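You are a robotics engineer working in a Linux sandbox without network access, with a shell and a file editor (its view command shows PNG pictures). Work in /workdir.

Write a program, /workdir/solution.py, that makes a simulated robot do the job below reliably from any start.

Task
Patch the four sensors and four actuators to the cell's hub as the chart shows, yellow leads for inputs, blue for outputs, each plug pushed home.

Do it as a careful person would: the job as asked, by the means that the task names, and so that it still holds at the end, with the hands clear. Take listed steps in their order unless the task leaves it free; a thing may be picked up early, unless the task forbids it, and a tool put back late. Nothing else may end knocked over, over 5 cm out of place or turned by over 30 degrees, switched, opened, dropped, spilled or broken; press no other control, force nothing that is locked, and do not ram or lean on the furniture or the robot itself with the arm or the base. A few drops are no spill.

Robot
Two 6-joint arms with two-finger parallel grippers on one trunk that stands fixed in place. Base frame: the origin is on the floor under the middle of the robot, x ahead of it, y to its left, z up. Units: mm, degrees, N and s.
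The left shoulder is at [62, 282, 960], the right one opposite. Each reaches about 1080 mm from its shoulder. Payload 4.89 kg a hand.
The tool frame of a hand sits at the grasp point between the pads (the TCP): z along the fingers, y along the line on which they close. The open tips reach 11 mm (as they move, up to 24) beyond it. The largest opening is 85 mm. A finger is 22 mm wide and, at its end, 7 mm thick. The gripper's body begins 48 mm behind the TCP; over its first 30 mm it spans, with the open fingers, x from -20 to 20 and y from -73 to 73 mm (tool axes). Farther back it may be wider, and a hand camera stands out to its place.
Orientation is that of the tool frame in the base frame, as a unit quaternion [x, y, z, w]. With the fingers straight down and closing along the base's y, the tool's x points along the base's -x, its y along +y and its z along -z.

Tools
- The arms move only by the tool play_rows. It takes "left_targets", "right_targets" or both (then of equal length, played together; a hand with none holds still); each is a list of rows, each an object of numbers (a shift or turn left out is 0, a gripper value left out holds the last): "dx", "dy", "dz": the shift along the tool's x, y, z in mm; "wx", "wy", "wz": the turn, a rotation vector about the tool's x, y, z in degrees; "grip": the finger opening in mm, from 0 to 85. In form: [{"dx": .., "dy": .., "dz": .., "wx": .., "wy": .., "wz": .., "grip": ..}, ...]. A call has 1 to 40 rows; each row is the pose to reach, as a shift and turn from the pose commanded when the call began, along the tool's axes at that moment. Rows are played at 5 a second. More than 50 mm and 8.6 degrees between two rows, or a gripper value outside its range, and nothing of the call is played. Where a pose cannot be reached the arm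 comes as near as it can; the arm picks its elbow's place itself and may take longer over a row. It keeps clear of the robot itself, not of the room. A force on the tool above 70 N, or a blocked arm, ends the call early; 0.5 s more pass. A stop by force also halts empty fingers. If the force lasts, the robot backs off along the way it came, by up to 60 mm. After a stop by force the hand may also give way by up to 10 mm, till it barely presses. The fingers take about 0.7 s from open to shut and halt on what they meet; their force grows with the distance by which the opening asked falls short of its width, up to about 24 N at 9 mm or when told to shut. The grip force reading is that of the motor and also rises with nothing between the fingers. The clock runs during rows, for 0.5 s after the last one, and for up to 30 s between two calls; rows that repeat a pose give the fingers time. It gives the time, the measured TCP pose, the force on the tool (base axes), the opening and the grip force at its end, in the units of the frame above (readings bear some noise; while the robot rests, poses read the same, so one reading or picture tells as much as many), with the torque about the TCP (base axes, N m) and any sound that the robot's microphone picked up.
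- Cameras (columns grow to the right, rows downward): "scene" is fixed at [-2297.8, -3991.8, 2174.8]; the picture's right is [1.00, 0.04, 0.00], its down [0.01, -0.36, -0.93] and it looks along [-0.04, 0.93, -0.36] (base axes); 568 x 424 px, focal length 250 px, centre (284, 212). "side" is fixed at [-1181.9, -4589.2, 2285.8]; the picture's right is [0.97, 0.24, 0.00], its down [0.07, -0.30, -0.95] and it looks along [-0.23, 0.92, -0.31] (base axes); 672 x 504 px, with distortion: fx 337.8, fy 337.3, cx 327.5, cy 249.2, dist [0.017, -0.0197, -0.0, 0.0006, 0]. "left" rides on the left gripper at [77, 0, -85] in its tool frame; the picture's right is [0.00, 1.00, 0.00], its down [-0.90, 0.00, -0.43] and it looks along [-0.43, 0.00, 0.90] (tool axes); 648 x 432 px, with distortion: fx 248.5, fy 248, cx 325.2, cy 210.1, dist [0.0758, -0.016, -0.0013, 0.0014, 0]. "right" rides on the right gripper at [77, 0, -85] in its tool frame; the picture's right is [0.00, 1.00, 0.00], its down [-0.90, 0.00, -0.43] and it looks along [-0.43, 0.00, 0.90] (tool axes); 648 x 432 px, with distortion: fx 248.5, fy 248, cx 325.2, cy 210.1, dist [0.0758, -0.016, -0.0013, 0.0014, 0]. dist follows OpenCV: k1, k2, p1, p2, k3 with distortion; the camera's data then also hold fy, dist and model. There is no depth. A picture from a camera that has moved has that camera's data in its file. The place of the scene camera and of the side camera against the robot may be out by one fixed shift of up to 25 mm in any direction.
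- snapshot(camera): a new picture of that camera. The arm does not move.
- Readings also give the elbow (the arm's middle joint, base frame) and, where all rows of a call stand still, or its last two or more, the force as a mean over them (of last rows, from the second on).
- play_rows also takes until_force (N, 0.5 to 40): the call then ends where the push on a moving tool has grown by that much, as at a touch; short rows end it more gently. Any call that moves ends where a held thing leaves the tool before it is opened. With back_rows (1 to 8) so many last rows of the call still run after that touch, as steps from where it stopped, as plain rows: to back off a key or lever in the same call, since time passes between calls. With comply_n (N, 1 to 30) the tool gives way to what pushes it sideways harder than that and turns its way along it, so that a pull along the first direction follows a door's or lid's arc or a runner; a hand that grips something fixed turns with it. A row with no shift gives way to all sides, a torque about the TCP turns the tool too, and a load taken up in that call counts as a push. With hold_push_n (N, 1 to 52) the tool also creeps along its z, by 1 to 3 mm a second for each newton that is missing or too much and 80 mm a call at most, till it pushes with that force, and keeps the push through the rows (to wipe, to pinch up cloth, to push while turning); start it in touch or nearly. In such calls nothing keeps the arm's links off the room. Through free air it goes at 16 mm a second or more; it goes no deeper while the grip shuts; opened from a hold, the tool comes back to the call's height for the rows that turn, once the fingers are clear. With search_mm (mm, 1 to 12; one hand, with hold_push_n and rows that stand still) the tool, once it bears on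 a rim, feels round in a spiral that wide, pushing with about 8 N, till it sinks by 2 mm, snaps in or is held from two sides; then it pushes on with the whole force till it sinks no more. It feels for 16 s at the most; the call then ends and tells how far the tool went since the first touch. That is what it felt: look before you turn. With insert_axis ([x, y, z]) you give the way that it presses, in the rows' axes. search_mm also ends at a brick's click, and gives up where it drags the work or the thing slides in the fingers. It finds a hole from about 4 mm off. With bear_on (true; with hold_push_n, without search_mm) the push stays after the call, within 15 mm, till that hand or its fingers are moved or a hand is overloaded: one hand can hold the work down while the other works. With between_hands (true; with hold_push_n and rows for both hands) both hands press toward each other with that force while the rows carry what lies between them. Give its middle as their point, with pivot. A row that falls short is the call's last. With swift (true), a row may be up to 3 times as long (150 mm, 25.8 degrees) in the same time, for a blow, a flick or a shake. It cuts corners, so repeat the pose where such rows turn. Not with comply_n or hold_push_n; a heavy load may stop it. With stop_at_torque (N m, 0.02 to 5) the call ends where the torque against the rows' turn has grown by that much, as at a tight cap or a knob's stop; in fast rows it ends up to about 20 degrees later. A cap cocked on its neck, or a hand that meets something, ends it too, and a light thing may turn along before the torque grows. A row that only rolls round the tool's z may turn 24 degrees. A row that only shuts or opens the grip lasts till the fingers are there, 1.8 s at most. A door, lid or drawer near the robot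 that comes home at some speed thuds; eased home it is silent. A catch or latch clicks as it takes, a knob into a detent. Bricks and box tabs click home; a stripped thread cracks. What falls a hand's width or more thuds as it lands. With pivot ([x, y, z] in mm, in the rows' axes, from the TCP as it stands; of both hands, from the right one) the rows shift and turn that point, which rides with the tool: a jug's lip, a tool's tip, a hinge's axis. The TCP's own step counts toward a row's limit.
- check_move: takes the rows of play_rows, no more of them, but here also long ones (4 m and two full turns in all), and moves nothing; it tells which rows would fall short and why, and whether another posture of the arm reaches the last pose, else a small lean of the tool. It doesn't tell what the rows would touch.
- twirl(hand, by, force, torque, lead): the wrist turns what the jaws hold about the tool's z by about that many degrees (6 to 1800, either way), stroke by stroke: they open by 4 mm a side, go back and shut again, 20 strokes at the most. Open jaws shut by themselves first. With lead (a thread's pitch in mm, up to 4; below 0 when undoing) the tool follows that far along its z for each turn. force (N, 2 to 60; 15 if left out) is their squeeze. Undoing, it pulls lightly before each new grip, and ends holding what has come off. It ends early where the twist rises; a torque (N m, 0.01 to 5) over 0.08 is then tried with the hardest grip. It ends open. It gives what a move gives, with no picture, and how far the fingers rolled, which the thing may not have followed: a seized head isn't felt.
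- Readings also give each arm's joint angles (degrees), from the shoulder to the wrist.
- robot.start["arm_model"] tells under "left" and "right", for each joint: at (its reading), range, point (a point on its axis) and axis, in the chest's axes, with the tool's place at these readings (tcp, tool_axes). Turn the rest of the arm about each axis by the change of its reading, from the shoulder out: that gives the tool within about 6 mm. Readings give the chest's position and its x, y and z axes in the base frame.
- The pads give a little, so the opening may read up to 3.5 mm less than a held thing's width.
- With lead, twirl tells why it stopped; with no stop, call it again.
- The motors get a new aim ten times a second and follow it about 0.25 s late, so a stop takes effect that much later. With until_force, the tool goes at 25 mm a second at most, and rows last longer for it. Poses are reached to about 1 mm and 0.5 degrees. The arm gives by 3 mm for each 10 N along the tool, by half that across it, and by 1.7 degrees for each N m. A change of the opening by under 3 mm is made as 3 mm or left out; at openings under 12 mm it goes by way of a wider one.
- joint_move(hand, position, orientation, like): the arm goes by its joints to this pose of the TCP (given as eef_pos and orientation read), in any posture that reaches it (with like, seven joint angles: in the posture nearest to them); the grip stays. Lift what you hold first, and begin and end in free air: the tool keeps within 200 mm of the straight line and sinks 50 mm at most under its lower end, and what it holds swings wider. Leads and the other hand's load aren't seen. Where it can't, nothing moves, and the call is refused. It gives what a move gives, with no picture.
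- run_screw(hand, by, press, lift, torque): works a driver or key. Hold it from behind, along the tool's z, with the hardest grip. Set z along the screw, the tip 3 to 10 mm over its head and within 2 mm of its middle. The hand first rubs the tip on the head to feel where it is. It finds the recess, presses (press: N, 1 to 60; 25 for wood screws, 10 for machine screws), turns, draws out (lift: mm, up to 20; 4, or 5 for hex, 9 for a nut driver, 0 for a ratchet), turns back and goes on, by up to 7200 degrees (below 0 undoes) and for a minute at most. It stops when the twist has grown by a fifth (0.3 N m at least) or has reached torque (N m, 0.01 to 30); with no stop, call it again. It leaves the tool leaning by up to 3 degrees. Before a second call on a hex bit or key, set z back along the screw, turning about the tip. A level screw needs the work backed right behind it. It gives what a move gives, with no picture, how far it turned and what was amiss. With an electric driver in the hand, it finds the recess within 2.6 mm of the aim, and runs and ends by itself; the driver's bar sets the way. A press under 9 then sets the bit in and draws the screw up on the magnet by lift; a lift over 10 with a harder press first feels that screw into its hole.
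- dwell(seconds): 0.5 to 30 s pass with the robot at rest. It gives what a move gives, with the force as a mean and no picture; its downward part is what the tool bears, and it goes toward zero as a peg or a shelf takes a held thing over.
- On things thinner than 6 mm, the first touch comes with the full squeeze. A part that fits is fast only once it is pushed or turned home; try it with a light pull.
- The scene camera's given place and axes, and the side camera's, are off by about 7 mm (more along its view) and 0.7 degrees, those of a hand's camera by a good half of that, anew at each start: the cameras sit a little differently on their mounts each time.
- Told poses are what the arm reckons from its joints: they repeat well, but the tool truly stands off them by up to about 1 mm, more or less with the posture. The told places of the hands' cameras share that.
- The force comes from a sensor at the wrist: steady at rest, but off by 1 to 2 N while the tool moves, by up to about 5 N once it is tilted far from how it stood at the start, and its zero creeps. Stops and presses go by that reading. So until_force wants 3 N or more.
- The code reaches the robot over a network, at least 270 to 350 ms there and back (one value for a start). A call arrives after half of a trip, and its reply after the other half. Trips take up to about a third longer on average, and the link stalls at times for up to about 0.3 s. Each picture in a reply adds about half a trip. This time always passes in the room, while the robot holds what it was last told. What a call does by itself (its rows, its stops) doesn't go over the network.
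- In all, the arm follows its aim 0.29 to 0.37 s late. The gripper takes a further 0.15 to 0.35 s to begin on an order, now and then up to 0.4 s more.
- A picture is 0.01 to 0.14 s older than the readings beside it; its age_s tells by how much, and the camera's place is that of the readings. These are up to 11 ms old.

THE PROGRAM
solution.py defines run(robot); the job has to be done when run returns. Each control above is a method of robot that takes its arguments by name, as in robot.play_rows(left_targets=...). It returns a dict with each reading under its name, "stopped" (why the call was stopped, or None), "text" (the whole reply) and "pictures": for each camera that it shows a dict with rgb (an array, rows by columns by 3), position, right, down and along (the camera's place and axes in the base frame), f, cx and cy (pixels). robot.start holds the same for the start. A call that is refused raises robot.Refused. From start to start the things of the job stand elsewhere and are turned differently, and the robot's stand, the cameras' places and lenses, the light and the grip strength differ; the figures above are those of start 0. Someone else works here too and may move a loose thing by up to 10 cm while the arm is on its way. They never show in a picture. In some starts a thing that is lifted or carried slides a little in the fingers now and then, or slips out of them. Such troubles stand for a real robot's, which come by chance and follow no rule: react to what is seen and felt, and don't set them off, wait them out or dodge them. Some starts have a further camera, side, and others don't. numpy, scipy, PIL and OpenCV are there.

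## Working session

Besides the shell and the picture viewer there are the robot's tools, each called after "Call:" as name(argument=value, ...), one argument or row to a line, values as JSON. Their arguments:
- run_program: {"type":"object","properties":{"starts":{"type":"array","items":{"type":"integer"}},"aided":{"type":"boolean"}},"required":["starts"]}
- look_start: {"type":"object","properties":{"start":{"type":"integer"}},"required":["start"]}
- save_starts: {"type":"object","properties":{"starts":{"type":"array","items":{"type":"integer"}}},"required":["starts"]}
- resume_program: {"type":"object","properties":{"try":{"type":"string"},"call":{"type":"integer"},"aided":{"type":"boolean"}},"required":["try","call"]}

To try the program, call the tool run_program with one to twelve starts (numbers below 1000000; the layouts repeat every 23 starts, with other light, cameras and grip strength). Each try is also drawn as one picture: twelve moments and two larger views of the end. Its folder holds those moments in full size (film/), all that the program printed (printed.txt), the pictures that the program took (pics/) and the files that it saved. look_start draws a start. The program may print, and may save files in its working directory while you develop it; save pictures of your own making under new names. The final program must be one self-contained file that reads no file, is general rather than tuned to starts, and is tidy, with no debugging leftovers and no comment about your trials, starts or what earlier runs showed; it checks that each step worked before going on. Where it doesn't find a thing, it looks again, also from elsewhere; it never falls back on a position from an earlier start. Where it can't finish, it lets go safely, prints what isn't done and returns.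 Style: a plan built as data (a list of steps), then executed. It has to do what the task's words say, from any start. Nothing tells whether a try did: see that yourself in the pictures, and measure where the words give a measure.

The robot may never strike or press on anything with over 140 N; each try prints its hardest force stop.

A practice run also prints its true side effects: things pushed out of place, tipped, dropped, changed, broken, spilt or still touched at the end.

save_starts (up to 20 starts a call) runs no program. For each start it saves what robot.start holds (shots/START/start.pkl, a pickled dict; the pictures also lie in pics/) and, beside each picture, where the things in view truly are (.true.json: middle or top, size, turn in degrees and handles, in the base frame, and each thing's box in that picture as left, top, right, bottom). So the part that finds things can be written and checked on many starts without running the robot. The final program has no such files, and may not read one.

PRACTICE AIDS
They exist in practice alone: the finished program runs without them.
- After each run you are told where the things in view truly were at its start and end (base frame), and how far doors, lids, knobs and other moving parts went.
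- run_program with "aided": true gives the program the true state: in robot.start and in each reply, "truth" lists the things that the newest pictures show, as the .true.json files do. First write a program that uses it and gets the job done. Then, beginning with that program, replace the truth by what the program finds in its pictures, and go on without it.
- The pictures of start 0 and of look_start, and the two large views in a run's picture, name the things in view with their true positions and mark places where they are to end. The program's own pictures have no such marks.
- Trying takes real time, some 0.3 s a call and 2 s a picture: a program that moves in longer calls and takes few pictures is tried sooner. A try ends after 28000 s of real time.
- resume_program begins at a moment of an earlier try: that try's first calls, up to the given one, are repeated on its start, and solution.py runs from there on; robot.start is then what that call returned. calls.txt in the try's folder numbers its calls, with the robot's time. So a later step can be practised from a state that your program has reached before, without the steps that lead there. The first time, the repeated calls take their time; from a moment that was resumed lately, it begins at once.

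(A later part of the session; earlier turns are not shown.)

```bash
cd /workdir/dev; cat src/50_plug.py; cat x2.py; cat x4.py; cat devlog.py; cat b14.py
```

```text
# ---------------------------------------------------------------- plugs

# A plug's parts as (from, to, radius), along its axis from the middle of the coloured body toward the pin.
BODY, COLLAR, PIN = (-10.5, 10.5, 6.5), (10.5, 18.5, 5.75), (18.5, 27.5, 2.25)
SLEEVE = [(-14.5, -10.5, 3.6), (-18.5, -14.5, 3.0), (-24.0, -18.5, 2.1)]
PLUG_RADIUS, CORD_RADIUS = BODY[2], 1.7
LEVEL_AXES = [heading(angle) for angle in range(0, 360, 15)]
HANGING_AXES = [-UP] + [unit(1.3 * heading(angle) - UP) for angle in range(0, 360, 45)]
GOOD_FIT = 0.2


@dataclass
class Plug:
    centre: np.ndarray
    axis: np.ndarray
    misfit: float = 0.0

    def at(self, along):
        return self.centre + np.multiply.outer(along, self.axis)

    def seen_from(self, pose):
        return Plug(pose.local(self.centre), self.axis @ pose.axes, self.misfit)

    def carried_by(self, pose):
        return Plug(pose.world(self.centre), pose.axes @ self.axis, self.misfit)


class Patch:
    """The part of a view round a plug's supposed place, to compare with the plug's outline."""

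    def __init__(self, view, colour, plug, margin, soft):
        self.origin = view.camera.position
        sight = frame(plug.centre - self.origin, plug.axis + 1e-6)
        step = 0.7
        points = plug.centre + grid(np.arange(-24, 24, step), np.arange(-14, 14.1, step), [0])[:, :, 0] @ sight.T
        self.rays = unit(points - self.origin)
        near = np.max(self.depths(plug, [BODY, (-17.0, 14.0, 3.0)]), axis=0) > -margin
        near &= view.sample(view.clear, points) > 0.99
        self.pixel = 1 / view.scale(plug.centre)
        self.rays = self.rays[near]
        soft = max(soft, 0.8 * self.pixel)
        self.blur = 2.8 * soft
        self.seen = cv2.GaussianBlur(view.sample(view.tint(colour), points), (0, 0), soft / step)[near]

    def depths(self, plug, parts):
        """How far each ray lies inside the outline of each part."""
        offset = plug.centre - self.origin
        cos = self.rays @ plug.axis
        sin = np.sqrt(np.maximum(1 - cos * cos, 1e-4))
        across = np.abs(self.rays @ np.cross(offset, plug.axis)) / sin
        along = (self.rays @ offset * cos - plug.axis @ offset) / sin
        return [np.minimum(radius - across, (end - start) / 2 * sin - np.abs(along - (start + end) / 2 * sin)
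                           + np.abs(cos) * np.sqrt(np.maximum(radius ** 2 - across ** 2, 0)))
                for start, end, radius in parts]

    def expected(self, plug, swell):
        """The plug's colour along each ray, where it spreads by swell pixels beyond the outline."""
        collar, *coloured = self.depths(plug, [COLLAR, BODY, *SLEEVE])
        depth = np.max(coloured, axis=0)
        if plug.axis @ (plug.centre - self.origin) < 0:
            depth = np.minimum(depth, -collar)
        return np.clip(0.5 + (depth + swell * self.pixel) / self.blur, 0, 1)


def plug_misfit(views, colour, plug, swell=0.0):
    """The share of the plug's outline that each view contradicts; not a number where it doesn't show the plug."""
    shares = []
    for view in views:
        patch = Patch(view, colour, plug, 2.5, 0)
        expected = patch.expected(plug, swell)
        shown = view.sample(view.clear, plug.at([-8, 0, 8])).min() > 0.5 and expected.sum() > 50
        shares.append(np.abs(expected - patch.seen).sum() / expected.sum() if shown else np.nan)
    return np.array(shares)


def fit_plug(views, colour, guess, give=30.0, swing=1.0):
    """Moves the plug till its outline agrees with the views. It is tied to the guess, by give (mm, along
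    the base's axes) and by swing (the same for its direction)."""
    across = frame_about(guess.axis)[:, :2]

    def unpack(values):
        return Plug(guess.centre + values[:3], unit(guess.axis + across @ values[3:5] / 15))

    def misfit(values):
        plug = unpack(values)
        return np.concatenate([patch.expected(plug, np.tanh(values[5])) - patch.seen for patch in patches]
                              + [values[:3] / give, (plug.axis - guess.axis) / swing, 3 * values[5:]])

    values = np.zeros(6)
    for margin, soft in ((6, 1.5), (3, 0)):
        patches = [Patch(view, colour, unpack(values), margin, soft) for view in views]
        values = least_squares(lambda step: misfit(values + step - 1), np.ones(6), diff_step=0.02,
                               max_nfev=12, xtol=1e-3).x + values - 1
    plug = unpack(values)
    shares = plug_misfit(views, colour, plug, np.clip(values[5], -0.6, 0.3))
    plug.misfit = np.inf if np.isnan(shares).all() else float(np.nanmean(shares))
    return plug


def rough_plug(views, colour, centre, axes):
    """The plug near this point, along one of the axes, that best explains the colour round it."""
    marks = np.array([(along, across, 1) for along in (-8, 0, 8) for across in (-4, 4)] + [(-15, 0, 2), (-21, 0, 1)]
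                     + [(along, across, -1) for along in (-6, 6) for across in (-9.5, 9.5)]
                     + [(16, 0, -2), (22, 0, -2), (-17, -7, -1), (-17, 7, -1)])
    guesses = [Plug(centre + shift * axis, axis) for axis in axes for shift in (-4, 0, 4)]
    spines = np.array([guess.at(marks[:, 0]) for guess in guesses])
    scores = 0
    for view in views:
        sideways = unit(np.cross([guess.axis + 1e-6 for guess in guesses], centre - view.camera.position))
        scores = scores + view.sample(view.tint(colour), spines + marks[:, 1:2] * sideways[:, None]) @ marks[:, 2]
    return guesses[np.argmax(scores)]


def find_plugs(views, colour, points, axes):
    """The plugs whose middles lie among the points and which point roughly along one of the axes, best first."""
    points = points.reshape(-1, 3)
    errors = np.zeros(len(points))
    for view in views:
        coloured = np.pad(view.tint(colour) * view.clear > 0.5, 1).astype(np.uint8)
        thickness = cv2.distanceTransform(coloured, cv2.DIST_L2, 5)[1:-1, 1:-1]
        radii = (view.sample(thickness, points) - 0.5) / view.scale(points)
        errors = np.maximum(errors, np.abs(radii - PLUG_RADIUS))
        points, errors = points[errors < 3], errors[errors < 3]
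    plugs = []
    while len(points) and len(plugs) < 24:
        centre = points[errors.argmin()]
        plugs.append(fit_plug(views, colour, rough_plug(views, colour, centre, axes)))
        apart = np.linalg.norm(points - centre, axis=1) > 12
        points, errors = points[apart], errors[apart]
    plugs = sorted((plug for plug in plugs if plug.misfit < 2 * GOOD_FIT), key=lambda plug: plug.misfit)
    return [plug for n, plug in enumerate(plugs)
            if all(distance(plug.centre, better.centre) > 10 for better in plugs[:n])]


def settled(plug, bench):
    """The plug laid flat on the bench, if that is about where it was seen."""
    if plug.centre[2] > bench + PLUG_RADIUS + 3 or abs(plug.axis[2]) > 0.25:
        return plug
    return Plug(plug.centre * [1, 1, 0] + (bench + PLUG_RADIUS) * UP, unit(plug.axis * [1, 1, 0]), plug.misfit)


def trace_cord(views, colour, plug, height):
    """Follows a lying plug's cord at this height. Gives points 12 mm apart, each with the way toward the plug."""
    point, toward = plug.at(-20) * [1, 1, 0] + height * UP, unit(plug.axis * [1, 1, 0])
    for _ in range(6):
        ways = turn(np.outer(np.arange(-36, 37, 2), UP)) @ toward
        points = point - ways[:, None] * np.arange(6, 21, 2)[:, None]
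        strengths = np.min([view.sample(view.tint(colour), points).mean(1) for view in views], axis=0)
        if strengths.max() < 0.4:
            return
        toward = unit(np.maximum(strengths - 0.8 * strengths.max(), 0) @ ways)
        point = point - 12 * toward
        yield point, toward


def body_end(view, colour, plug):
    """How far the coloured body's front end lies beyond where it should, along the axis; None if it isn't seen."""
    toward, sideways, _ = frame(plug.axis, view.camera.position - plug.centre).T
    along = np.arange(-6, 19, 0.25)
    strip = plug.at(along)[:, None] + PLUG_RADIUS * toward + np.outer(np.arange(-2.5, 2.6), sideways)
    brightness = view.sample(view.rgb, strip).max(-1).mean(1) + 1
    profile = view.sample(view.tint(colour), strip).mean(1) * np.minimum(brightness / np.median(brightness[:48]), 1)
    drop = np.correlate(profile, np.r_[np.ones(16), -np.ones(16)] / 16, "valid")
    return along[drop.argmax() + 16] - BODY[1] if drop.max() > 0.35 else None


def stands_at(view, colour, plug):
    """Whether the picture shows a plug in this very place."""
    sunk = body_end(view, colour, plug)
    body = view.sample(view.tint(colour), plug.at(np.arange(-9, 5)))
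    return sunk is not None and abs(sunk) < 2.6 and body.min() > 0.4


def unrest(first, second, colour, plug):
    """The share of the plug's outline that differs between two pictures from one place."""
    sideways = unit(np.cross(plug.axis, plug.centre - first.camera.position))
    points = plug.at(np.arange(-14, 15))[:, None] + np.outer(np.arange(-10, 11), sideways)
    before, after = (view.sample(view.tint(colour), points) for view in (first, second))
    return np.abs(after - before).sum() / (2 * PLUG_RADIUS * (BODY[1] - BODY[0]))


def axis_plane(view, plug):
    """The normal of the plane through the camera and the plug's axis, from the sharp edges along its sides."""
    stations = np.array([(along, radius) for start, end, radius in (PIN, COLLAR, BODY, *SLEEVE)
                         for along in np.arange(start + 1, end - 0.9)])
    sideways = unit(np.cross(plug.axis, plug.centre - view.camera.position))
    step, across = 0.1, np.arange(-12, 12, 0.1)
    points = plug.at(stations[:, 0])[:, None] + np.outer(across, sideways)
    colours = gaussian_filter1d(view.sample(view.rgb.astype(np.float32), points), 0.4 / step, axis=1, order=1)
    edges = np.sqrt(np.linalg.norm(colours, axis=-1)) * view.sample(view.clear, points)
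    lines = grid(np.arange(-1.5, 1.51, 0.05), np.arange(-0.13, 0.131, 0.004)).reshape(-1, 2)
    middles = lines[:, :1] + lines[:, 1:] * stations[:, 0]
    strength = sum(edges[np.arange(len(stations)), np.rint((middles + sign * stations[:, 1] + 12) / step).astype(int)]
                   for sign in (-1, 1))
    offset, slope = lines[strength.sum(1).argmax()]
    return unit(np.cross(plug.axis + slope * sideways, plug.centre + offset * sideways - view.camera.position))


def sharpened(views, plug):
    """The plug, its axis moved onto the line in which the views' planes through it meet."""
    normals = np.array([axis_plane(view, plug) for view in views])
    axis = np.linalg.svd(normals)[2][-1]
    gaps = [normal @ (view.camera.position - plug.centre) for normal, view in zip(normals, views)]
    shift = np.linalg.lstsq(np.vstack([normals, plug.axis]), [*gaps, 0], rcond=None)[0]
    return Plug(plug.centre + shift, axis * np.sign(axis @ plug.axis), plug.misfit)
_fg = flat_grasps
_X = {'force': None, 'done': set(), 'rng': None}
def flat_grasps(colour, plug, others, views, board):
    for cost, pose, pinch in _fg(colour, plug, others, views, board):
        if isinstance(_X['force'], str):
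            ok = pinch is BY_PIN and abs(np.degrees(np.arcsin(-SIDES[colour] * pose.axes[1, 2])) - 22) < 3
            if ok: yield cost - 35 + (abs(board.local(plug.centre)[1]) - 200) / 4, pose, pinch
        elif _X['force'] is not None:
            if distance(plug.centre, _X['force']) < 30: yield cost, pose, pinch
        else: yield cost, pose, pinch
_tl = Job.take_lead
def _take(self, jacks):
    if jacks not in _X['done']:
        _X['done'].add(jacks); _X['force'] = 'pin'
        _X['rng'] = rng = _X['rng'] or np.random.default_rng(int(self.rig.robot.start['left_eef_pos'][0] * 10))
        try: _tl(self, jacks)
        finally: _X['force'] = None
        hand = self.holders()[0]
        plug = hand.plug.carried_by(hand.pose)
        loc = np.array([rng.uniform(-110, -30), hand.side * rng.uniform(194, 204), -32.5])
        goal = hand.board.world(loc)
        spin = turn((180 - np.degrees(np.arctan2(plug.axis[1], plug.axis[0])) % 360) * UP)
        pose = Pose.placing(hand.plug.centre, goal, spin @ hand.pose.axes).at_height(hand.pose.position[2])
        _log('PLACE', loc)
        hand.move(hand.pose.shifted(8 * UP), pose.shifted(8 * UP + hand.side * 25 * LEFT), stride=12)
        hand.move(pose.shifted(1 * UP), stride=5, until_force=8)
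        hand.grip(13); hand.move(hand.pose.shifted(-60 * hand.pose.axes[:, 2]), stride=12)
        _X['force'] = goal
    try: _tl(self, jacks)
    finally: _X['force'] = None
Job.take_lead = _take
def _experiment(robot):
    job = Job(robot); hand = job.rig.left; job.survey(hand); bench = bench_height(hand.board)
    rng = np.random.default_rng(1)
    def plugs():
        hand.look(); return [t for t in _S['truth'] if t['name'] == 'yellow plug']
    hand.move(job.view_pose(hand, LEAD_VIEWS[0]))
    near = sorted((np.array(t['centre']) for t in plugs() if t['centre'][0] > 900), key=lambda c: c[1])
    near = sorted((np.array(t['centre']) for t in plugs() if t['centre'][0] < 800), key=lambda c: -c[1])
    for trial, (k, along, way, off) in enumerate([(0, -19, 0, 0), (0, 0, 0, 0), (0, -40, 0, 0), (1, -19, 0, 5), (1, -40, 25, 0), (1, 0, 90, -6), (2, -40, 90, -6), (2, -19, 90, -6), (2, -19, 15, 5), (3, -19, 0, 7), (3, -45, 0, 7), (3, 0, 0, 7)]):
        c = near[k]
        job.travel(hand, Pose.placing(np.array([0, 0, 95]), c, frame(-UP, -AHEAD)), grip=60)
        t = min(plugs(), key=lambda t: distance(t['centre'], c)); v = hand.look()
        plug = settled(fit_plug([v], 'yellow', Plug(np.array(t['centre']) + 4.5 * AHEAD, -AHEAD), give=np.array([30, 30, 0.1]), swing=np.array([1, 1, 0.005])), bench)
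        out = np.cross(plug.axis, UP)
        g = Pose.placing(np.array([0, 0, fingertip_reach(0)]), plug.at(along) + off * out, leaning(np.degrees(np.arctan2(out[1], out[0])), 5))
        hand.move(g.shifted(25 * UP), grip=0); hand.grip(0)
        hand.move(g.shifted(-7 * UP), stride=6, until_force=3); z0 = hand.pose.position[2] - g.position[2] + 6.5
        d = 30 * (np.cos(np.radians(way)) * plug.axis + np.sin(np.radians(way)) * out)
        p0 = hand.pose
        job.rig.play({hand: hand.rows([hand.pose.shifted(d)], [8], None)}, hold_push_n=4)
        f = _L[-1][3]['left_contact_force']; went = hand.pose.position - p0.position
        hand.move(hand.pose.shifted(40 * UP)); hand.move(Pose.placing(np.array([0, 0, 95]), c, frame(-UP, -AHEAD)), grip=60)
        t2 = min(plugs(), key=lambda u: distance(u['centre'], t['centre'] + d / 2)); near[k] = np.array(t2['centre'])
        _log('DRAG', along, way, off, 'touch', round(z0, 1), 'went', went, np.array(f), 'plug', np.subtract(t2['centre'], t['centre']), plug.axis * 100)
def run(robot):
    try: _experiment(_Proxy(robot))
    except Exception: print(_tb.format_exc()[-200:]); _log(_tb.format_exc())
    j = _S['job']
    _pk.dump((_L, {h.name: h.mount_error for h in j.rig.hands}, {h.name: h.board and (h.board.position, h.board.axes) for h in j.rig.hands}), open('log.pkl', 'wb'))


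# ======== development only
import pickle as _pk, time as _tm, traceback as _tb
np.set_printoptions(precision=1, suppress=True, linewidth=200)
_L = []
def _log(*a):
    with open('dev.log', 'a') as f: print(f'[{_S["n"]} {_S["t"]:.0f}]', *a, file=f)
_S = {'n': 0, 't': 0, 'truth': None}
class _Proxy:
    def __init__(s, r): s._r = r; s.start = r.start; s.Refused = r.Refused
    def __getattr__(s, k):
        f = getattr(s._r, k)
        def g(**kw):
            rep = f(**kw); _S['n'] += 1; _S['t'] = rep.get('time_s', _S['t']); _S['truth'] = rep.get('truth')
            _L.append((_S['n'], k, kw, {a: b for a, b in rep.items() if a != 'pictures'},
                       {c: {a: b for a, b in p.items() if a != 'rgb'} for c, p in rep.get('pictures', {}).items()}))
            if k != 'snapshot':
                extra = [l for l in rep['text'].split('\n') if l and not l.startswith(('left_', 'right_', 'time_s', 'chest', 'truth', 'stopped', 'left joints', 'right joints'))]
                if rep['stopped'] or 'hold_push_n' in kw or any(w in l for l in extra for w in ('heard', 'short', 'reach')):
                    _log('   ', k, [h for h in kw if 'targets' not in h], str(rep['stopped']).replace('; the commanded pose is now the measured one', ''), ' | '.join(extra)[:330],
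                         *[(h, rep[h + '_eef_pos'], rep[h + '_contact_force'], rep[h + '_grip_width']) for h in ('left', 'right') if h + '_targets' in kw])
            return rep
        return g
def _fmt(x):
    if isinstance(x, Hand): return x.name
    if isinstance(x, Plug): return f'P{x.centre}{(x.axis*100).round()}m{x.misfit:.2f}'
    if isinstance(x, Pose): return f'Pose{x.position}r{x.roll:.0f}'
    if isinstance(x, (tuple, list)): return '(' + ','.join(map(_fmt, x)) + ')'
    if isinstance(x, Pick): return f'cost {x.cost:.0f} '+_fmt((x.hand, x.plug, x.grasp, x.grasp.axes[:, 2], x.pinch.width))
    if isinstance(x, View): return 'V'
    if isinstance(x, np.ndarray): return str(x) if x.size < 8 else 'arr'
    if isinstance(x, float): return f'{x:.2f}'
    return str(x)
def _wrapm(name):
    f = getattr(Job, name)
    def g(self, *a, **k):
        _log(name, _fmt(a))
        try: r = f(self, *a, **k)
        except Trouble as e: _log('TROUBLE', name, e); raise
        if r is not None: _log('  ->', name, _fmt(r))
        return r
    setattr(Job, name, g)
def _wrapf(name, args=False):
    f = globals()[name]
    def g(*a, **k):
        r = f(*a, **k); _log('  ', name, _fmt(r)); return r
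    globals()[name] = g
for _n in ('find_lead', 'hang', 'close_on', 'push_home', 'shake_loose', 'lay_down', 'give_up', 'inspect'): _wrapm(_n)
for _n in ('find_plugs', 'body_end', 'read_chart', 'unrest'): _wrapf(_n)
_sr = Job.still_ready
def _still(hand, colour):
    r = _sr(hand, colour)
    t = [t for t in _S['truth'] or [] if 'plug' in t['name'] and distance(t['centre'], hand.pose.position) < 45]
    if hand.plug: _log('   ready', hand.name, r, hand.opening, [(hand.pose.local(x['centre']) - hand.plug.at(4.5), x['tilt']) for x in t])
    return r
Job.still_ready = staticmethod(_still)
_fh = Job.find_hole
def _find(hand, home): _S['home'] = home; return _fh(hand, home)
Job.find_hole = staticmethod(_find)
_op = Hand.press
def _press(hand, force, *a, **k):
    _op(hand, force, *a, **k)
    if 'home' in _S: _log('   PRESS', hand.name, force, 'rock' if a else '', 'snap' in hand.rig.sounds, hand.pose.position - _S['home'].position, turn_between(_S['home'].axes, hand.pose.axes))
Hand.press = _press
_ts = take_steps
def take_steps(name, steps):
    import io, contextlib
    b = io.StringIO(); n = _S['n']
    with contextlib.redirect_stdout(b): r = _ts(name, steps)
    if _S['n'] != n: _log('== TASK', name, r, b.getvalue().strip())
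    _S['tr'] = _S.get('tr', 0) + (not r)
    if _S['tr'] > 20 or _S['t'] > 2600: raise RuntimeError('too long')
    return r
_init = Job.__init__
def _i(self, r): _init(self, r); _S['job'] = self
Job.__init__ = _i
_run = run
def run(robot):
    try: _run(_Proxy(robot))
    except Exception: _log(_tb.format_exc()); print(_tb.format_exc()[-200:])
    j = _S['job']
    print('seated', len(j.seated), 't', _S['t'], 'troubles', _S.get('tr'))
    _pk.dump((_L, {h.name: h.mount_error for h in j.rig.hands}, {h.name: h.board and (h.board.position, h.board.axes) for h in j.rig.hands}), open('log.pkl', 'wb'))
from lib import *
R=Run('023_start126'); board=R.boards['left']; vs=[R.view(361),R.view(363)]
print(board.position)
for x in (-150,-110,-83,-40,20):
    row=[]
    for y in (189,192,195,198,202,206,212,220,230):
        p=Plug(board.world([x,y,-32.5]),-AHEAD,0.1)
        g=sorted(flat_grasps('blue',p,[],[R.view(371)],board),key=lambda g:g[0])
        row.append('   -   ' if not g else f'{g[0][0]:3.0f}{"P" if g[0][2] is BY_PIN else "B"}{np.degrees(np.arcsin(g[0][1].axes[1,2])):3.0f}')
    print(x,*row,sep=' | ')
```

```bash
cd /workdir/dev; cat src/30_view.py src/40_board.py src/45_chart.py
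```

```text
# ---------------------------------------------------------------- pictures

def tint(rgb, colour):
    """How much each pixel has the leads' colour, from 0 to 1."""
    red, green, blue = np.moveaxis(rgb.astype(np.float32), -1, 0)
    total = red + green + blue + 30
    if colour == "yellow":
        strength = (np.minimum(red, green) - blue - np.maximum(0, 0.72 * red - green) * 3
                    - np.maximum(0, green - red)) / total
        return np.clip((strength - 0.07) / 0.15, 0, 1)
    return np.clip(((blue - np.maximum(red, green)) / total - 0.07) / 0.10, 0, 1)


class View:
    """A picture of a hand's camera, with the geometry to measure in it."""

    def __init__(self, picture, mount_error, opening):
        self.rgb = np.ascontiguousarray(picture["rgb"])
        self.focal = np.array([picture["f"], picture.get("fy", picture["f"])], float)
        self.centre = np.array([picture["cx"], picture["cy"]], float)
        self.distortion = np.asarray(picture.get("dist", np.zeros(5)), float)
        self.told = Pose(np.array(picture["position"], float),
                         frame(np.array(picture["along"], float), np.array(picture["right"], float)))
        self.tool = Pose.placing(CAMERA_MOUNT.position, self.told.position, self.told.axes @ CAMERA_MOUNT.axes.T)
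        self.opening = opening
        self.tints = {}
        self.correct(mount_error)
        self.clear = self.beside_fingers()

    def correct(self, mount_error):
        self.camera = Pose(self.told.world(mount_error[:3]), self.told.axes @ turn(mount_error[3:]))

    def pixels(self, points):
        """Where points lie in the picture; far outside it for those that the lens doesn't take in."""
        local = self.camera.local(points)
        depth = np.maximum(local[..., 2], 1.0)
        x, y = np.clip(local[..., 0] / depth, -1.8, 1.8), np.clip(local[..., 1] / depth, -1.3, 1.3)
        k1, k2, p1, p2, k3 = self.distortion
        r2 = x * x + y * y
        gain = 1 + r2 * (k1 + r2 * (k2 + r2 * k3))
        bent = np.stack([x * gain + 2 * p1 * x * y + p2 * (r2 + 2 * x * x),
                         y * gain + p1 * (r2 + 2 * y * y) + 2 * p2 * x * y], -1)
        return np.where(local[..., 2:] > 1.0, bent * self.focal + self.centre, -1e3)

    def scale(self, points):
        """Pixels to a millimetre at these points."""
        return self.focal[0] / np.maximum(self.camera.local(points)[..., 2], 1.0)

    def sample(self, image, points):
        """The image's values where the points lie, zero outside it."""
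        spots = self.pixels(points).astype(np.float32)
        flat = spots.reshape(-1, 2)
        padded = np.pad(flat, ((0, 1024 - len(flat) % 1024), (0, 0))).reshape(-1, 1024, 2)
        values = cv2.remap(image, padded, None, cv2.INTER_LINEAR)
        return values.reshape(-1, *image.shape[2:])[:len(flat)].reshape(spots.shape[:-1] + image.shape[2:])

    def tint(self, colour):
        if colour not in self.tints:
            self.tints[colour] = tint(self.rgb, colour)
        return self.tints[colour]

    def beside_fingers(self):
        """1 where the hand's own fingers don't hide the scene, else 0."""
        clear = np.ones(self.rgb.shape[:2], np.float32)
        for part in finger_parts(self.opening):
            outline = cv2.convexHull(self.pixels(self.tool.world(part)).round().astype(np.int32))
            cv2.fillConvexPoly(clear, outline, 0)
        return cv2.erode(clear, np.ones((3, 3), np.uint8))


def looking(camera_place, target, tool_heading):
    """The tool pose whose camera looks from there at the target, the fingers toward the given heading."""
    along = unit(np.subtract(target, camera_place))
    axes = frame(along, np.cross(UP, heading(tool_heading))) @ CAMERA_MOUNT.axes.T
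    return Pose.placing(CAMERA_MOUNT.position, camera_place, axes)


# ---------------------------------------------------------------- the board

# The board's frame lies level with the jacks, amid the four rows of devices.
SENSORS = ["LIGHT BARRIER", "PROXIMITY", "DOOR SWITCH", "PRESSURE"]
ACTUATORS = ["BEACON", "BUZZER", "GRIPPER VALVE", "BELT MOTOR"]
DEVICES = {"yellow": SENSORS, "blue": ACTUATORS}
PORTS = {"yellow": [f"IN {n}" for n in range(1, 5)], "blue": [f"OUT {n}" for n in range(1, 5)]}
SIDES = {"yellow": 1, "blue": -1}
JACKS = {name: np.array([first - pitch * row, SIDES[colour] * offset, 0.0])
         for names, first, pitch, offset in ((DEVICES, 96, 64, 104), (PORTS, 80, 52, 20))
         for colour in SIDES for row, name in enumerate(names[colour])}
JACK_COLOURS = {name: colour for colour in SIDES for name in DEVICES[colour] + PORTS[colour]}
RING_RADII = (5.8, 9.5)
JACK_HEIGHT = 39.0
BENCH_GUESS = 740.0


def bench_height(board):
    return board.position[2] - JACK_HEIGHT


def ring_template(step):
    span = np.arange(-13, 13.01, step)
    radius = np.linalg.norm(grid(span, span), axis=-1)
    return np.clip(np.minimum(radius - RING_RADII[0], RING_RADII[1] - radius) / 1.5 + 0.5, 0, 1).astype(np.float32)


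def ring_matches(view, colour, points, step):
    """How like a jack's ring the picture is round each inner point of a level grid."""
    red, green, blue = np.moveaxis(view.sample(view.rgb, points).astype(np.float32), -1, 0)
    shade = (red + green) / 2 - blue if colour == "yellow" else blue - (red + green) / 2
    shade = np.maximum(shade, 0)
    template = ring_template(step)
    template -= template.mean()
    box = np.ones_like(template)
    mean = cv2.matchTemplate(shade, box, cv2.TM_CCORR) / box.size
    spread = cv2.matchTemplate(shade * shade, box, cv2.TM_CCORR) - box.size * mean * mean
    floor = box.size * 8.0 ** 2
    return cv2.matchTemplate(shade, template, cv2.TM_CCORR) / np.sqrt((spread + floor) * (template ** 2).sum())


def find_board(view):
    """The board's rough pose from the pattern of its sixteen rings, or None."""
    step, height = 1.0, BENCH_GUESS + JACK_HEIGHT
    points = grid(np.arange(560, 1120, step), np.arange(-480, 480, step), [height])[:, :, 0]
    likeness = {colour: cv2.GaussianBlur(cv2.dilate(ring_matches(view, colour, points, step), np.ones((5, 5))),
                                         (0, 0), 1.5) for colour in SIDES}
    best, pose = 0.0, None
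    for yaw in np.arange(-30, 30.1, 1.5):
        axes, total = turn(yaw * UP), 0
        for name, jack in JACKS.items():
            x, y, _ = axes @ jack / step
            image = likeness[JACK_COLOURS[name]]
            total = total + cv2.warpAffine(image, np.float32([[1, 0, -y], [0, 1, -x]]), image.shape[::-1])
        if total.max() > best:
            row, column = np.unravel_index(total.argmax(), total.shape)
            best, pose = total.max(), Pose(points[row, column] + [13, 13, 0], axes)
    return pose if best > 0.35 * len(JACKS) else None


def find_ring(view, colour, guess, reach):
    """The middle of the ring within reach of the guess, on the guess's level, or None."""
    step = 0.5
    span = np.arange(-13 - reach, 13.01 + reach, step)
    points = guess + grid(span, span, [0])[:, :, 0]
    likeness = ring_matches(view, colour, points, step)
    row, column = np.unravel_index(likeness.argmax(), likeness.shape)
    if likeness.max() < 0.6 or min(row, column) == 0 or max(row, column) == len(likeness) - 1:
        return None
    lines = likeness[row - 1:row + 2, column], likeness[row, column - 1:column + 2]
    fine = [(a - c) / (2 * (a - 2 * b + c)) for a, b, c in lines]
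    middle = points[row, column] + [13 + step * fine[0], 13 + step * fine[1], 0]
    rim = middle + np.array([11 * heading(angle) for angle in range(0, 360, 45)])
    return middle if view.sample(view.clear, rim).min() > 0.5 else None


def calibrate(views, board):
    """Fits the board's pose and the camera's place on its mount to the rings in one hand's views.

    Returns the board, the mount's error and whether the fit is a good one."""
    def unpack(values):
        for view in views:
            view.correct(values[4:])
        return Pose(values[:3], turn(values[3] * UP))

    def misfit(values):
        pose = unpack(values)
        errors = [(view.pixels(pose.world(JACKS[name])) - spot) for view, name, spot in sightings]
        return np.r_[np.ravel(errors), values[4:] / [8, 8, 8, 1, 1, 1]]

    values = np.r_[board.position, turn_between(np.eye(3), board.axes)[2], np.zeros(6)]
    for reach in (16, 5, 3):
        board = unpack(values)
        found = [(view, name, find_ring(view, JACK_COLOURS[name], board.world(jack), reach))
                 for view in views for name, jack in JACKS.items()]
        sightings = [(view, name, view.pixels(middle)) for view, name, middle in found if middle is not None]
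        if len(sightings) < 6 * len(views):
            return board, np.zeros(6), False
        fit = least_squares(misfit, values, loss="soft_l1", f_scale=0.5)
        values = fit.x
    return unpack(values), values[4:], np.median(np.abs(fit.fun)) < 0.6


# ---------------------------------------------------------------- the chart

# Each of the chart's cells has a bar in the lead's colour, a device's name over it and a port beside it.
BAR_LENGTH, COLUMN_PITCH, ROW_PITCH = 120, 281, 76
CELL_ORIGIN = (40, 60)
NAME_FIELD, PORT_FIELD = np.s_[17:44, 22:266], np.s_[45:75, 168:271]


def chart_bars(picture, colour):
    """The two ends of each straight, thin bar of this colour, from the top down."""
    red, _, blue = np.moveaxis(cv2.GaussianBlur(picture.astype(np.float32), (0, 0), 0.8), -1, 0)
    shade = SIDES[colour] * (red - blue) / (red + blue + 30)
    ridges = cv2.morphologyEx(shade, cv2.MORPH_TOPHAT, np.ones((13, 1), np.uint8))
    _, labels, stats, _ = cv2.connectedComponentsWithStats((ridges > 0.08).astype(np.uint8))
    bars = []
    for label in np.flatnonzero(stats[:, cv2.CC_STAT_WIDTH] > 30)[1:]:
        inside = labels == label
        spots = np.argwhere(inside & (ridges > np.percentile(ridges[inside], 90) / 2))[:, ::-1]
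        variances, directions = np.linalg.eigh(np.cov(spots.T))
        along = directions[:, 1] * np.sign(directions[0, 1])
        reach = (spots - spots.mean(0)) @ along
        if 35 < np.ptp(reach) < 160 and variances[1] > 50 * variances[0] and abs(along[1]) < 0.5:
            bars.append(spots.mean(0) + np.outer([reach.min(), reach.max()], along))
    return sorted(sorted(bars, key=lambda bar: distance(*bar))[-7:], key=lambda bar: bar[:, 1].mean())


def chart_cells(view):
    """The chart's eight cells, upright and square-on, by colour; None if they aren't in the picture."""
    lens = np.array([[view.focal[0], 0, view.centre[0]], [0, view.focal[1], view.centre[1]], [0, 0, 1]])
    picture = np.ascontiguousarray(cv2.undistort(view.rgb, lens, view.distortion)[::-1, ::-1])
    places = np.array([[(column * COLUMN_PITCH + end, row * ROW_PITCH) for end in (0, BAR_LENGTH)]
                       for column in range(2) for row in range(4)], float)
    best, flatten = 6.0, None
    for yellow, blue in product(*(combinations(chart_bars(picture, colour), 4) for colour in SIDES)):
        ends = np.reshape(yellow + blue, (-1, 1, 2))
        mapping, _ = cv2.findHomography(ends, places.reshape(-1, 1, 2))
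        if mapping is not None:
            error = np.abs(cv2.perspectiveTransform(ends, mapping).ravel() - places.ravel()).max()
            if error < best:
                best, flatten = error, mapping
    if flatten is None:
        return None
    grey = cv2.cvtColor(picture, cv2.COLOR_RGB2GRAY)
    cells = [cv2.warpPerspective(grey, np.array([[1, 0, CELL_ORIGIN[0] - x], [0, 1, CELL_ORIGIN[1] - y], [0, 0, 1]])
                                 @ flatten, (COLUMN_PITCH, 90), flags=cv2.INTER_CUBIC) for x, y in places[:, 0]]
    return dict(zip(SIDES, (cells[:4], cells[4:])))


def trimmed(ink):
    """The ink's bounding box, scaled to a standard height."""
    rows, columns = np.flatnonzero((ink > 0.6).sum(1) > 1), np.flatnonzero((ink > 0.6).sum(0) > 1)
    if len(rows) < 8 or len(columns) < 4:
        return np.zeros((20, 8), np.float32)
    box = ink[rows[0]:rows[-1] + 1, columns[0]:columns[-1] + 1]
    return cv2.resize(box, (max(4, round(20 * box.shape[1] / box.shape[0])), 20), interpolation=cv2.INTER_AREA)


def printed(field):
    dark, paper = np.percentile(field, [2, 85])
    return trimmed(np.clip((paper - field) / max(paper - dark, 10), 0, 1).astype(np.float32))


def lettered(text, font):
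    ink = np.zeros((80, 50 * len(text) + 40), np.uint8)
    cv2.putText(ink, text, (15, 60), font, 2, 255, 6)
    return trimmed(ink.astype(np.float32) / 255)


def last_glyph(ink):
    gaps = np.flatnonzero(ink[:, :-8].max(0) < 0.4)
    return ink[:, gaps[-1] + 1:] if len(gaps) else ink


def unlikeness(ink, model):
    """How much two pieces of lettering differ when their columns may shift a little against each other."""
    ink = cv2.GaussianBlur(ink, (0, 0), 1.0)
    model = cv2.GaussianBlur(cv2.resize(model, ink.shape[::-1], interpolation=cv2.INTER_AREA), (0, 0), 1.0)
    costs = ((ink.T[:, None] - model.T[None]) ** 2).mean(-1)
    total = np.r_[0.0, np.full(len(costs), np.inf)]
    for row in costs:
        total = np.r_[np.inf, row + np.minimum(total[:-1], np.minimum(total[1:], np.r_[np.inf, total[:-2]]) + 0.04)]
    return total[-1] / len(costs)


def assign(inks, texts):
    """The text that each ink shows, every text being used once; None if that isn't plain."""
    models = [[lettered(text, font) for font in (cv2.FONT_HERSHEY_SIMPLEX, cv2.FONT_HERSHEY_COMPLEX)]
              for text in texts]
    costs = np.array([[min(unlikeness(ink, model) for model in faces) for faces in models] for ink in inks])
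    (best, order), (second, _) = sorted((costs[range(4), order].sum(), order) for order in permutations(range(4)))[:2]
    return [texts[index] for index in order] if second > 1.12 * best else None


def read_chart(view):
    """Which device the chart gives to each port; None if it can't be read in this view."""
    cells, wiring = chart_cells(view), {}
    if cells is None:
        return None
    for colour in SIDES:
        devices = assign([printed(cell[NAME_FIELD]) for cell in cells[colour]], DEVICES[colour])
        numbers = assign([last_glyph(printed(cell[PORT_FIELD])) for cell in cells[colour]], "1234")
        if devices is None or numbers is None:
            return None
        wiring.update({PORTS[colour][int(number) - 1]: device for device, number in zip(devices, numbers)})
    return wiring
```

```bash
cd /workdir/dev; cat lib.py; ls ../runs | tail -30; ls ../runs/023_start126; grep -vE "PRESS|play_rows|body_end|unrest|ready" ../runs/023_start126/dev.log | cut -c1-260 | sed -n '1,200p' | tail -60
```

```text
import glob,pickle,sys,time,os
for _f in sorted(glob.glob('/workdir/dev/src/[0-8]*.py')): exec(compile(open(_f).read(),_f,'exec'),globals())
np.set_printoptions(precision=2,suppress=True,linewidth=160)
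def load8(n):
    log=pickle.load(open(f'/workdir/runs/008_start{n}/log.pkl','rb'))
    cache=f'/workdir/dev/cal8_{n}.pkl'
    if os.path.exists(cache): b,err=pickle.load(open(cache,'rb')); b=Pose(*b)
    else:
        err={}; b=None
        for h in ('left','right'):
            vs=[View(log[f'cal_{h}{i}'][1],np.zeros(6),log[f'cal_{h}{i}'][2]) for i in range(5)]
            if b is None: b=find_board(vs[0])
            b,err[h],ok=calibrate(vs,b)
        pickle.dump(((b.position,b.axes),err),open(cache,'wb'))
    V={k:View(v[1],err[v[0]],v[2]) for k,v in log.items()}
    for k,v in log.items(): V[k].truth=v[3]; V[k].hand=v[0]
    return V,b
def mont(ims,cols,name='v',sc=1,labels=None):
    out=[]
    for i,im in enumerate(ims):
        if im.dtype!=np.uint8: im=np.clip(im*255,0,255).astype(np.uint8)
        if im.ndim==2: im=np.dstack([im]*3)
        im=np.ascontiguousarray(im[...,::-1])
        if sc!=1: im=cv2.resize(im,None,fx=sc,fy=sc,interpolation=cv2.INTER_CUBIC if sc>1 else cv2.INTER_AREA)
        if labels: cv2.putText(im,str(labels[i]),(3,14),0,.5,(0,0,255),1)
        out.append(im)
    h=max(i.shape[0] for i in out); w=max(i.shape[1] for i in out)
    out=[np.pad(i,((0,h-i.shape[0]),(0,w-i.shape[1]),(0,0))) for i in out]
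    while len(out)%cols: out.append(out[0]*0)
    cv2.imwrite('/workdir/view/'+name+'.png',np.vstack([np.hstack(out[i:i+cols]) for i in range(0,len(out),cols)]))
def draw(v,ps,col=(255,0,0),im=None,sc=1):
    im=(cv2.resize(v.rgb,None,fx=sc,fy=sc,interpolation=cv2.INTER_CUBIC) if im is None else im)
    for p in ps:
        w=unit(np.cross(p.axis,p.centre-v.camera.position))
        pts=np.array([p.at(-10.5)+6.5*w,p.at(10.5)+6.5*w,p.at(27.5),p.at(10.5)-6.5*w,p.at(-10.5)-6.5*w])
        cv2.polylines(im,[(((v.pixels(pts)+.5)*sc-.5)*16).astype(np.int32)],True,col,1,cv2.LINE_AA,4)
    return im
def crop(v,im,p,r=45,sc=1):
    x,y=(v.pixels(p)*sc).astype(int); r=r*sc
    x=np.clip(x,0,im.shape[1]); y=np.clip(y,0,im.shape[0])
    return np.pad(im,((r,r),(r,r),(0,0)))[y:y+2*r,x:x+2*r]
class Run:
    def __init__(s,name):
        s.dir=f'/workdir/runs/{name}'
        s.L,s.err,b=pickle.load(open(s.dir+'/log.pkl','rb')); s.boards={k:v and Pose(*v) for k,v in b.items()}
        pics=sorted((f for f in glob.glob(s.dir+'/pics/*.png') if not os.path.basename(f).startswith('000')),key=lambda f:int(os.path.basename(f).split('_')[0]))
        s.snaps=[l for l in s.L if l[1]=='snapshot']; s.file={l[0]:f for l,f in zip(s.snaps,pics)}; s.by={l[0]:l for l in s.L}
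    def view(s,n):
        l=s.by[n]; h=l[2]['camera']; p=dict(l[4][h]); p['rgb']=cv2.imread(s.file[n])[...,::-1]
        op=[x[3][h+'_grip_width'] for x in s.L[:n] if h+'_grip_width' in x[3]][-1]
        v=View(p,s.err[h],op); v.truth=l[3].get('truth'); v.hand=h; v.n=n; return v
    def views(s,a,b): return [s.view(n) for n in s.file if a<=n<=b]
    def pose(s,n,h):
        r=s.by[n][3]; return Pose(np.array(r[h+'_eef_pos']),Rotation.from_quat(r[h+'_orientation']).as_matrix())
    def near(s,n,p,r=60): return [(t['name'],t['centre'],t.get('tilt')) for t in s.by[n][3].get('truth') or [] if 'plug' in t['name'] and distance(t['centre'],p)<r]
022_start116
022_start117
022_start118
022_start119
022_start120
022_start121
022_start122
022_start123
023_start124
023_start125
023_start126
023_start127
023_start128
023_start129
023_start130
023_start131
023_start132
023_start133
023_start134
023_start156
024_start117
024_start119
024_start122
024_start130
025_start130
026_start117
026_start119
026_start122
026_start130
027_start116
calls.txt
dev.log
film
film.png
log.pkl
pics
printed.txt
solution.py
[535 1023]    find_plugs (P[742.9 259.1 748.3][-100.    0.    3.]m0.10)
[539 1030]    find_plugs (P[743.  258.8 745.2][-100.   -1.    2.]m0.11,P[1046.3  277.3  744.5][99. 14. -4.]m0.13,P[902.9  79.4 789.3][-32.   7. -94.]m0.17,P[799.9  79.9 792.5][-34.   9. -94.]m0.19,P[792.  163.2 791.3][-39.   3. -92.]m0.21,P[919.2 161.9 798.5][
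[543 1037]    find_plugs (P[743.5 258.2 747.6][-100.   -2.   -3.]m0.14,P[793.5 162.7 787.3][-47.  27. -84.]m0.29,P[800.6 157.4 776.9][-52.   6. -85.]m0.31)
[547 1044]    find_plugs (P[1044.8  276.4  746.4][99.  9. -9.]m0.12)
[552 1053]    find_plugs ()
[556 1058]    find_plugs ()
[560 1064]    find_plugs ()
[564 1072]    find_plugs (P[853.   78.2 789.8][-37. -17. -91.]m0.18,P[801.1  78.1 790.3][-35. -20. -91.]m0.19,P[792.7 160.6 790.6][-29. -42. -86.]m0.22,P[728.9 161.2 790. ][-13. -54. -83.]m0.23,P[747.2 264.6 738.1][-100.    0.   -2.]m0.24,P[911.1  81.8 781. ][
[568 1078]    find_plugs ()
[572 1084]    find_plugs ()
[572 1084] TROUBLE find_lead no loose yellow lead is in sight and in reach
[572 1084] == TASK patch PROXIMITY to IN 4 False patch PROXIMITY to IN 4: no loose yellow lead is in sight and in reach
[572 1084] find_lead (yellow)
[577 1093]    find_plugs (P[743.1 258.2 746.8][-100.   -2.    3.]m0.11,P[1045.9  276.5  745.4][99. 11. -6.]m0.13,P[728.1 165.2 790.3][ -8.  50. -86.]m0.19,P[792.1 165.5 790.6][-22.  41. -88.]m0.20,P[800.7  82.5 790.7][-19.  39. -90.]m0.27,P[851.2  83.2 792.3][
[581 1100]    find_plugs (P[743.2 258.4 747.7][-99.   1.  12.]m0.10,P[1044.7  276.5  746.3][99. 12. -5.]m0.13,P[793.9 164.2 789.6][  9.  60. -80.]m0.24,P[904.1  82.3 791.1][-14.  42. -90.]m0.26,P[920.2 164.3 801.2][ 30. -91.  28.]m0.29,P[851.1  98.5 805.8][  1
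[585 1107]    find_plugs (P[742.7 260.6 750.1][-100.    1.    3.]m0.10)
[585 1107]   -> find_lead cost 43 (left,P[742.7 260.6 750.1][-100.    1.    3.]m0.10,Pose[730.8 260.8 771.4]r-1,[ 0.2 -0.  -1. ],13.00)
[591 1120] == TASK patch PROXIMITY to IN 4 False patch PROXIMITY to IN 4: the fingers didn't get the lead
[591 1120] find_lead (yellow)
[595 1125]    find_plugs (P[742.9 258.4 747.3][-100.   -2.    1.]m0.11,P[1045.1  276.6  745.7][99. 11. -7.]m0.12,P[791.6 165.9 791.2][-23.  42. -88.]m0.20,P[727.8 165.4 790.7][-10.  51. -86.]m0.21,P[801.5  80.1 787.3][-22.  40. -89.]m0.28,P[852.4  81.2 791.8][
[599 1134]    find_plugs (P[743.1 258.4 747.7][-100.    1.   10.]m0.10,P[1045.3  276.3  745.4][99. 13. -1.]m0.13,P[793.8 163.7 789. ][ 10.  57. -81.]m0.24,P[903.3  85.1 793.3][-20.  63. -75.]m0.27,P[850.  101.1 814.5][-11. -80.  58.]m0.28,P[791.9 150.9 784.6][
[603 1141]    find_plugs (P[743.  259.1 748.6][-100.   -0.    2.]m0.10)
[607 1148]    find_plugs (P[742.9 258.8 745.3][-100.   -2.    2.]m0.11,P[1046.   277.3  744.9][99. 15. -7.]m0.13,P[903.2  79.4 789.2][-31.   6. -95.]m0.17,P[799.9  80.2 792. ][-28.  11. -95.]m0.19,P[915.8 162.8 795.5][-80.   6. -60.]m0.27,P[850.2  80.6 795.7][
[611 1155]    find_plugs (P[743.9 258.2 746.1][-100.   -2.   -1.]m0.14,P[726.8 166.1 782.4][-92.  34. -21.]m0.24,P[794.9 162.  784.5][-42.  32. -85.]m0.29)
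[615 1162]    find_plugs (P[1044.7  276.7  746.5][99. 13. -0.]m0.12,P[923.4 162.3 784.5][ -5.  59. -81.]m0.36)
[620 1172]    find_plugs ()
[624 1176]    find_plugs ()
[628 1181]    find_plugs ()
[632 1187]    find_plugs (P[853.2  78.2 788.8][-36. -17. -92.]m0.16,P[800.7  77.5 790.9][-33. -18. -92.]m0.20,P[792.7 160.5 790.2][-26. -39. -88.]m0.21,P[728.8 160.9 789.8][-13. -54. -83.]m0.22,P[751.4 260.4 742.7][ 89.  14. -43.]m0.27,P[915.9  84.8 779.4][82.
[636 1193]    find_plugs ()
[640 1200]    find_plugs ()
[640 1200] TROUBLE find_lead no loose yellow lead is in sight and in reach
[640 1200] == TASK patch PROXIMITY to IN 4 False patch PROXIMITY to IN 4: no loose yellow lead is in sight and in reach
[640 1200] find_lead (yellow)
[645 1209]    find_plugs (P[743.1 258.3 748.5][-100.   -2.    2.]m0.11,P[1043.7  276.6  747.6][99. 10. -7.]m0.12,P[791.5 166.4 792.5][-22.  41. -88.]m0.19,P[728.2 165.2 790.7][-10.  52. -85.]m0.22,P[800.2  84.1 792.4][-19.  38. -91.]m0.27,P[727.7 169.3 802.8][
[649 1216]    find_plugs (P[743.6 258.8 749.1][-99.   1.  12.]m0.10,P[1044.4  276.7  747. ][99. 11. -8.]m0.13,P[794.1 165.3 791.3][ 11.  57. -81.]m0.24,P[903.9  83.6 792.2][-12.  41. -91.]m0.24,P[921.2 162.6 799.7][ 22. -90.  37.]m0.30,P[792.6 153.7 787.2][-19
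[653 1222]    find_plugs (P[743.3 258.9 748.5][-100.   -1.    1.]m0.10)
[657 1231]    find_plugs (P[742.3 257.9 747.3][-100.   -3.    6.]m0.11,P[1044.   276.3  746.8][99. 15. -5.]m0.13,P[901.9  79.6 790.7][-31.   7. -95.]m0.17,P[799.6  80.4 793.6][-35.  17. -92.]m0.19,P[790.9 162.5 794.4][-36.  -4. -93.]m0.20,P[917.7 161.3 801.5][
[661 1238]    find_plugs (P[744.1 258.3 747.1][-100.   -2.   -7.]m0.14,P[726.3 166.6 784.1][-92.  33. -22.]m0.22,P[793.2 162.8 787.9][-45.  26. -85.]m0.28)
[665 1245]    find_plugs (P[1045.1  276.3  746.2][99. 11. -5.]m0.12,P[923.1 162.9 785.5][ -7.  57. -82.]m0.37)
[670 1255]    find_plugs ()
[674 1260]    find_plugs ()
[678 1265]    find_plugs ()
[682 1273]    find_plugs (P[852.8  78.  790.1][-33. -16. -93.]m0.17,P[800.9  77.7 791.1][-37. -19. -91.]m0.19,P[792.6 160.1 791.5][-26. -42. -87.]m0.21,P[728.8 160.6 790.9][-12. -53. -84.]m0.22,P[909.9  81.1 782.8][-50. -30. -81.]m0.25,P[920.5  87.2 774. ][79.
[686 1279]    find_plugs ()
[690 1285]    find_plugs ()
[690 1285] TROUBLE find_lead no loose yellow lead is in sight and in reach
[690 1285] == TASK patch PROXIMITY to IN 4 False patch PROXIMITY to IN 4: no loose yellow lead is in sight and in reach
[690 1285] find_lead (yellow)
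[695 1294]    find_plugs (P[742.8 258.4 747.8][-100.   -1.    5.]m0.11,P[1046.2  276.4  745.2][99. 11. -8.]m0.12,P[791.8 165.6 790.7][-23.  42. -88.]m0.20,P[728.  165.5 791. ][ -9.  52. -85.]m0.21,P[800.9  81.6 789.3][-21.  38. -90.]m0.27,P[727.5 169.2 802.2][
[699 1302]    find_plugs (P[743.  258.4 747.5][-99.   1.  13.]m0.10,P[1045.3  276.3  745.4][99. 12. -3.]m0.13,P[793.7 164.4 789.9][  8.  60. -80.]m0.24,P[903.4  84.9 792.9][-20.  63. -75.]m0.28,P[791.2 144.3 778. ][ -6. -99.   9.]m0.29,P[922.5 160.  796.1][ 30
[703 1309]    find_plugs (P[743.1 258.7 747.8][-100.    0.    2.]m0.10)
[707 1316]    find_plugs (P[742.8 258.4 746.1][-100.   -1.    2.]m0.11,P[1046.3  277.2  744.9][99. 15. -7.]m0.12,P[799.9  80.  792.5][-33.   8. -94.]m0.19,P[902.8  79.5 788.9][-52.  12. -84.]m0.20,P[792.6 163.1 790.2][-54.   3. -84.]m0.25,P[916.5 162.7 794.9][
[711 1322]    find_plugs (P[744.1 258.3 745.7][-100.   -1.   -2.]m0.14,P[727.9 165.2 783.4][-84.  33. -43.]m0.22,P[792.4 163.4 789.5][-47.  22. -86.]m0.30,P[802.5 156.3 774. ][-50.   4. -87.]m0.32)
[715 1329]    find_plugs (P[1044.9  276.2  746.3][99. 12. -2.]m0.12)
[720 1338]    find_plugs ()
[724 1343]    find_plugs ()
[728 1347]    find_plugs ()
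[732 1354]    find_plugs (P[852.9  78.  789.5][-36. -18. -92.]m0.17,P[800.7  77.6 791.5][-34. -18. -92.]m0.19,P[792.7 160.2 791.1][-27. -41. -87.]m0.20,P[729.  161.2 789.7][-11. -52. -84.]m0.22,P[747.1 264.4 738.1][-100.   -0.    1.]m0.24,P[911.   81.7 781.4][
[736 1360]    find_plugs ()
```

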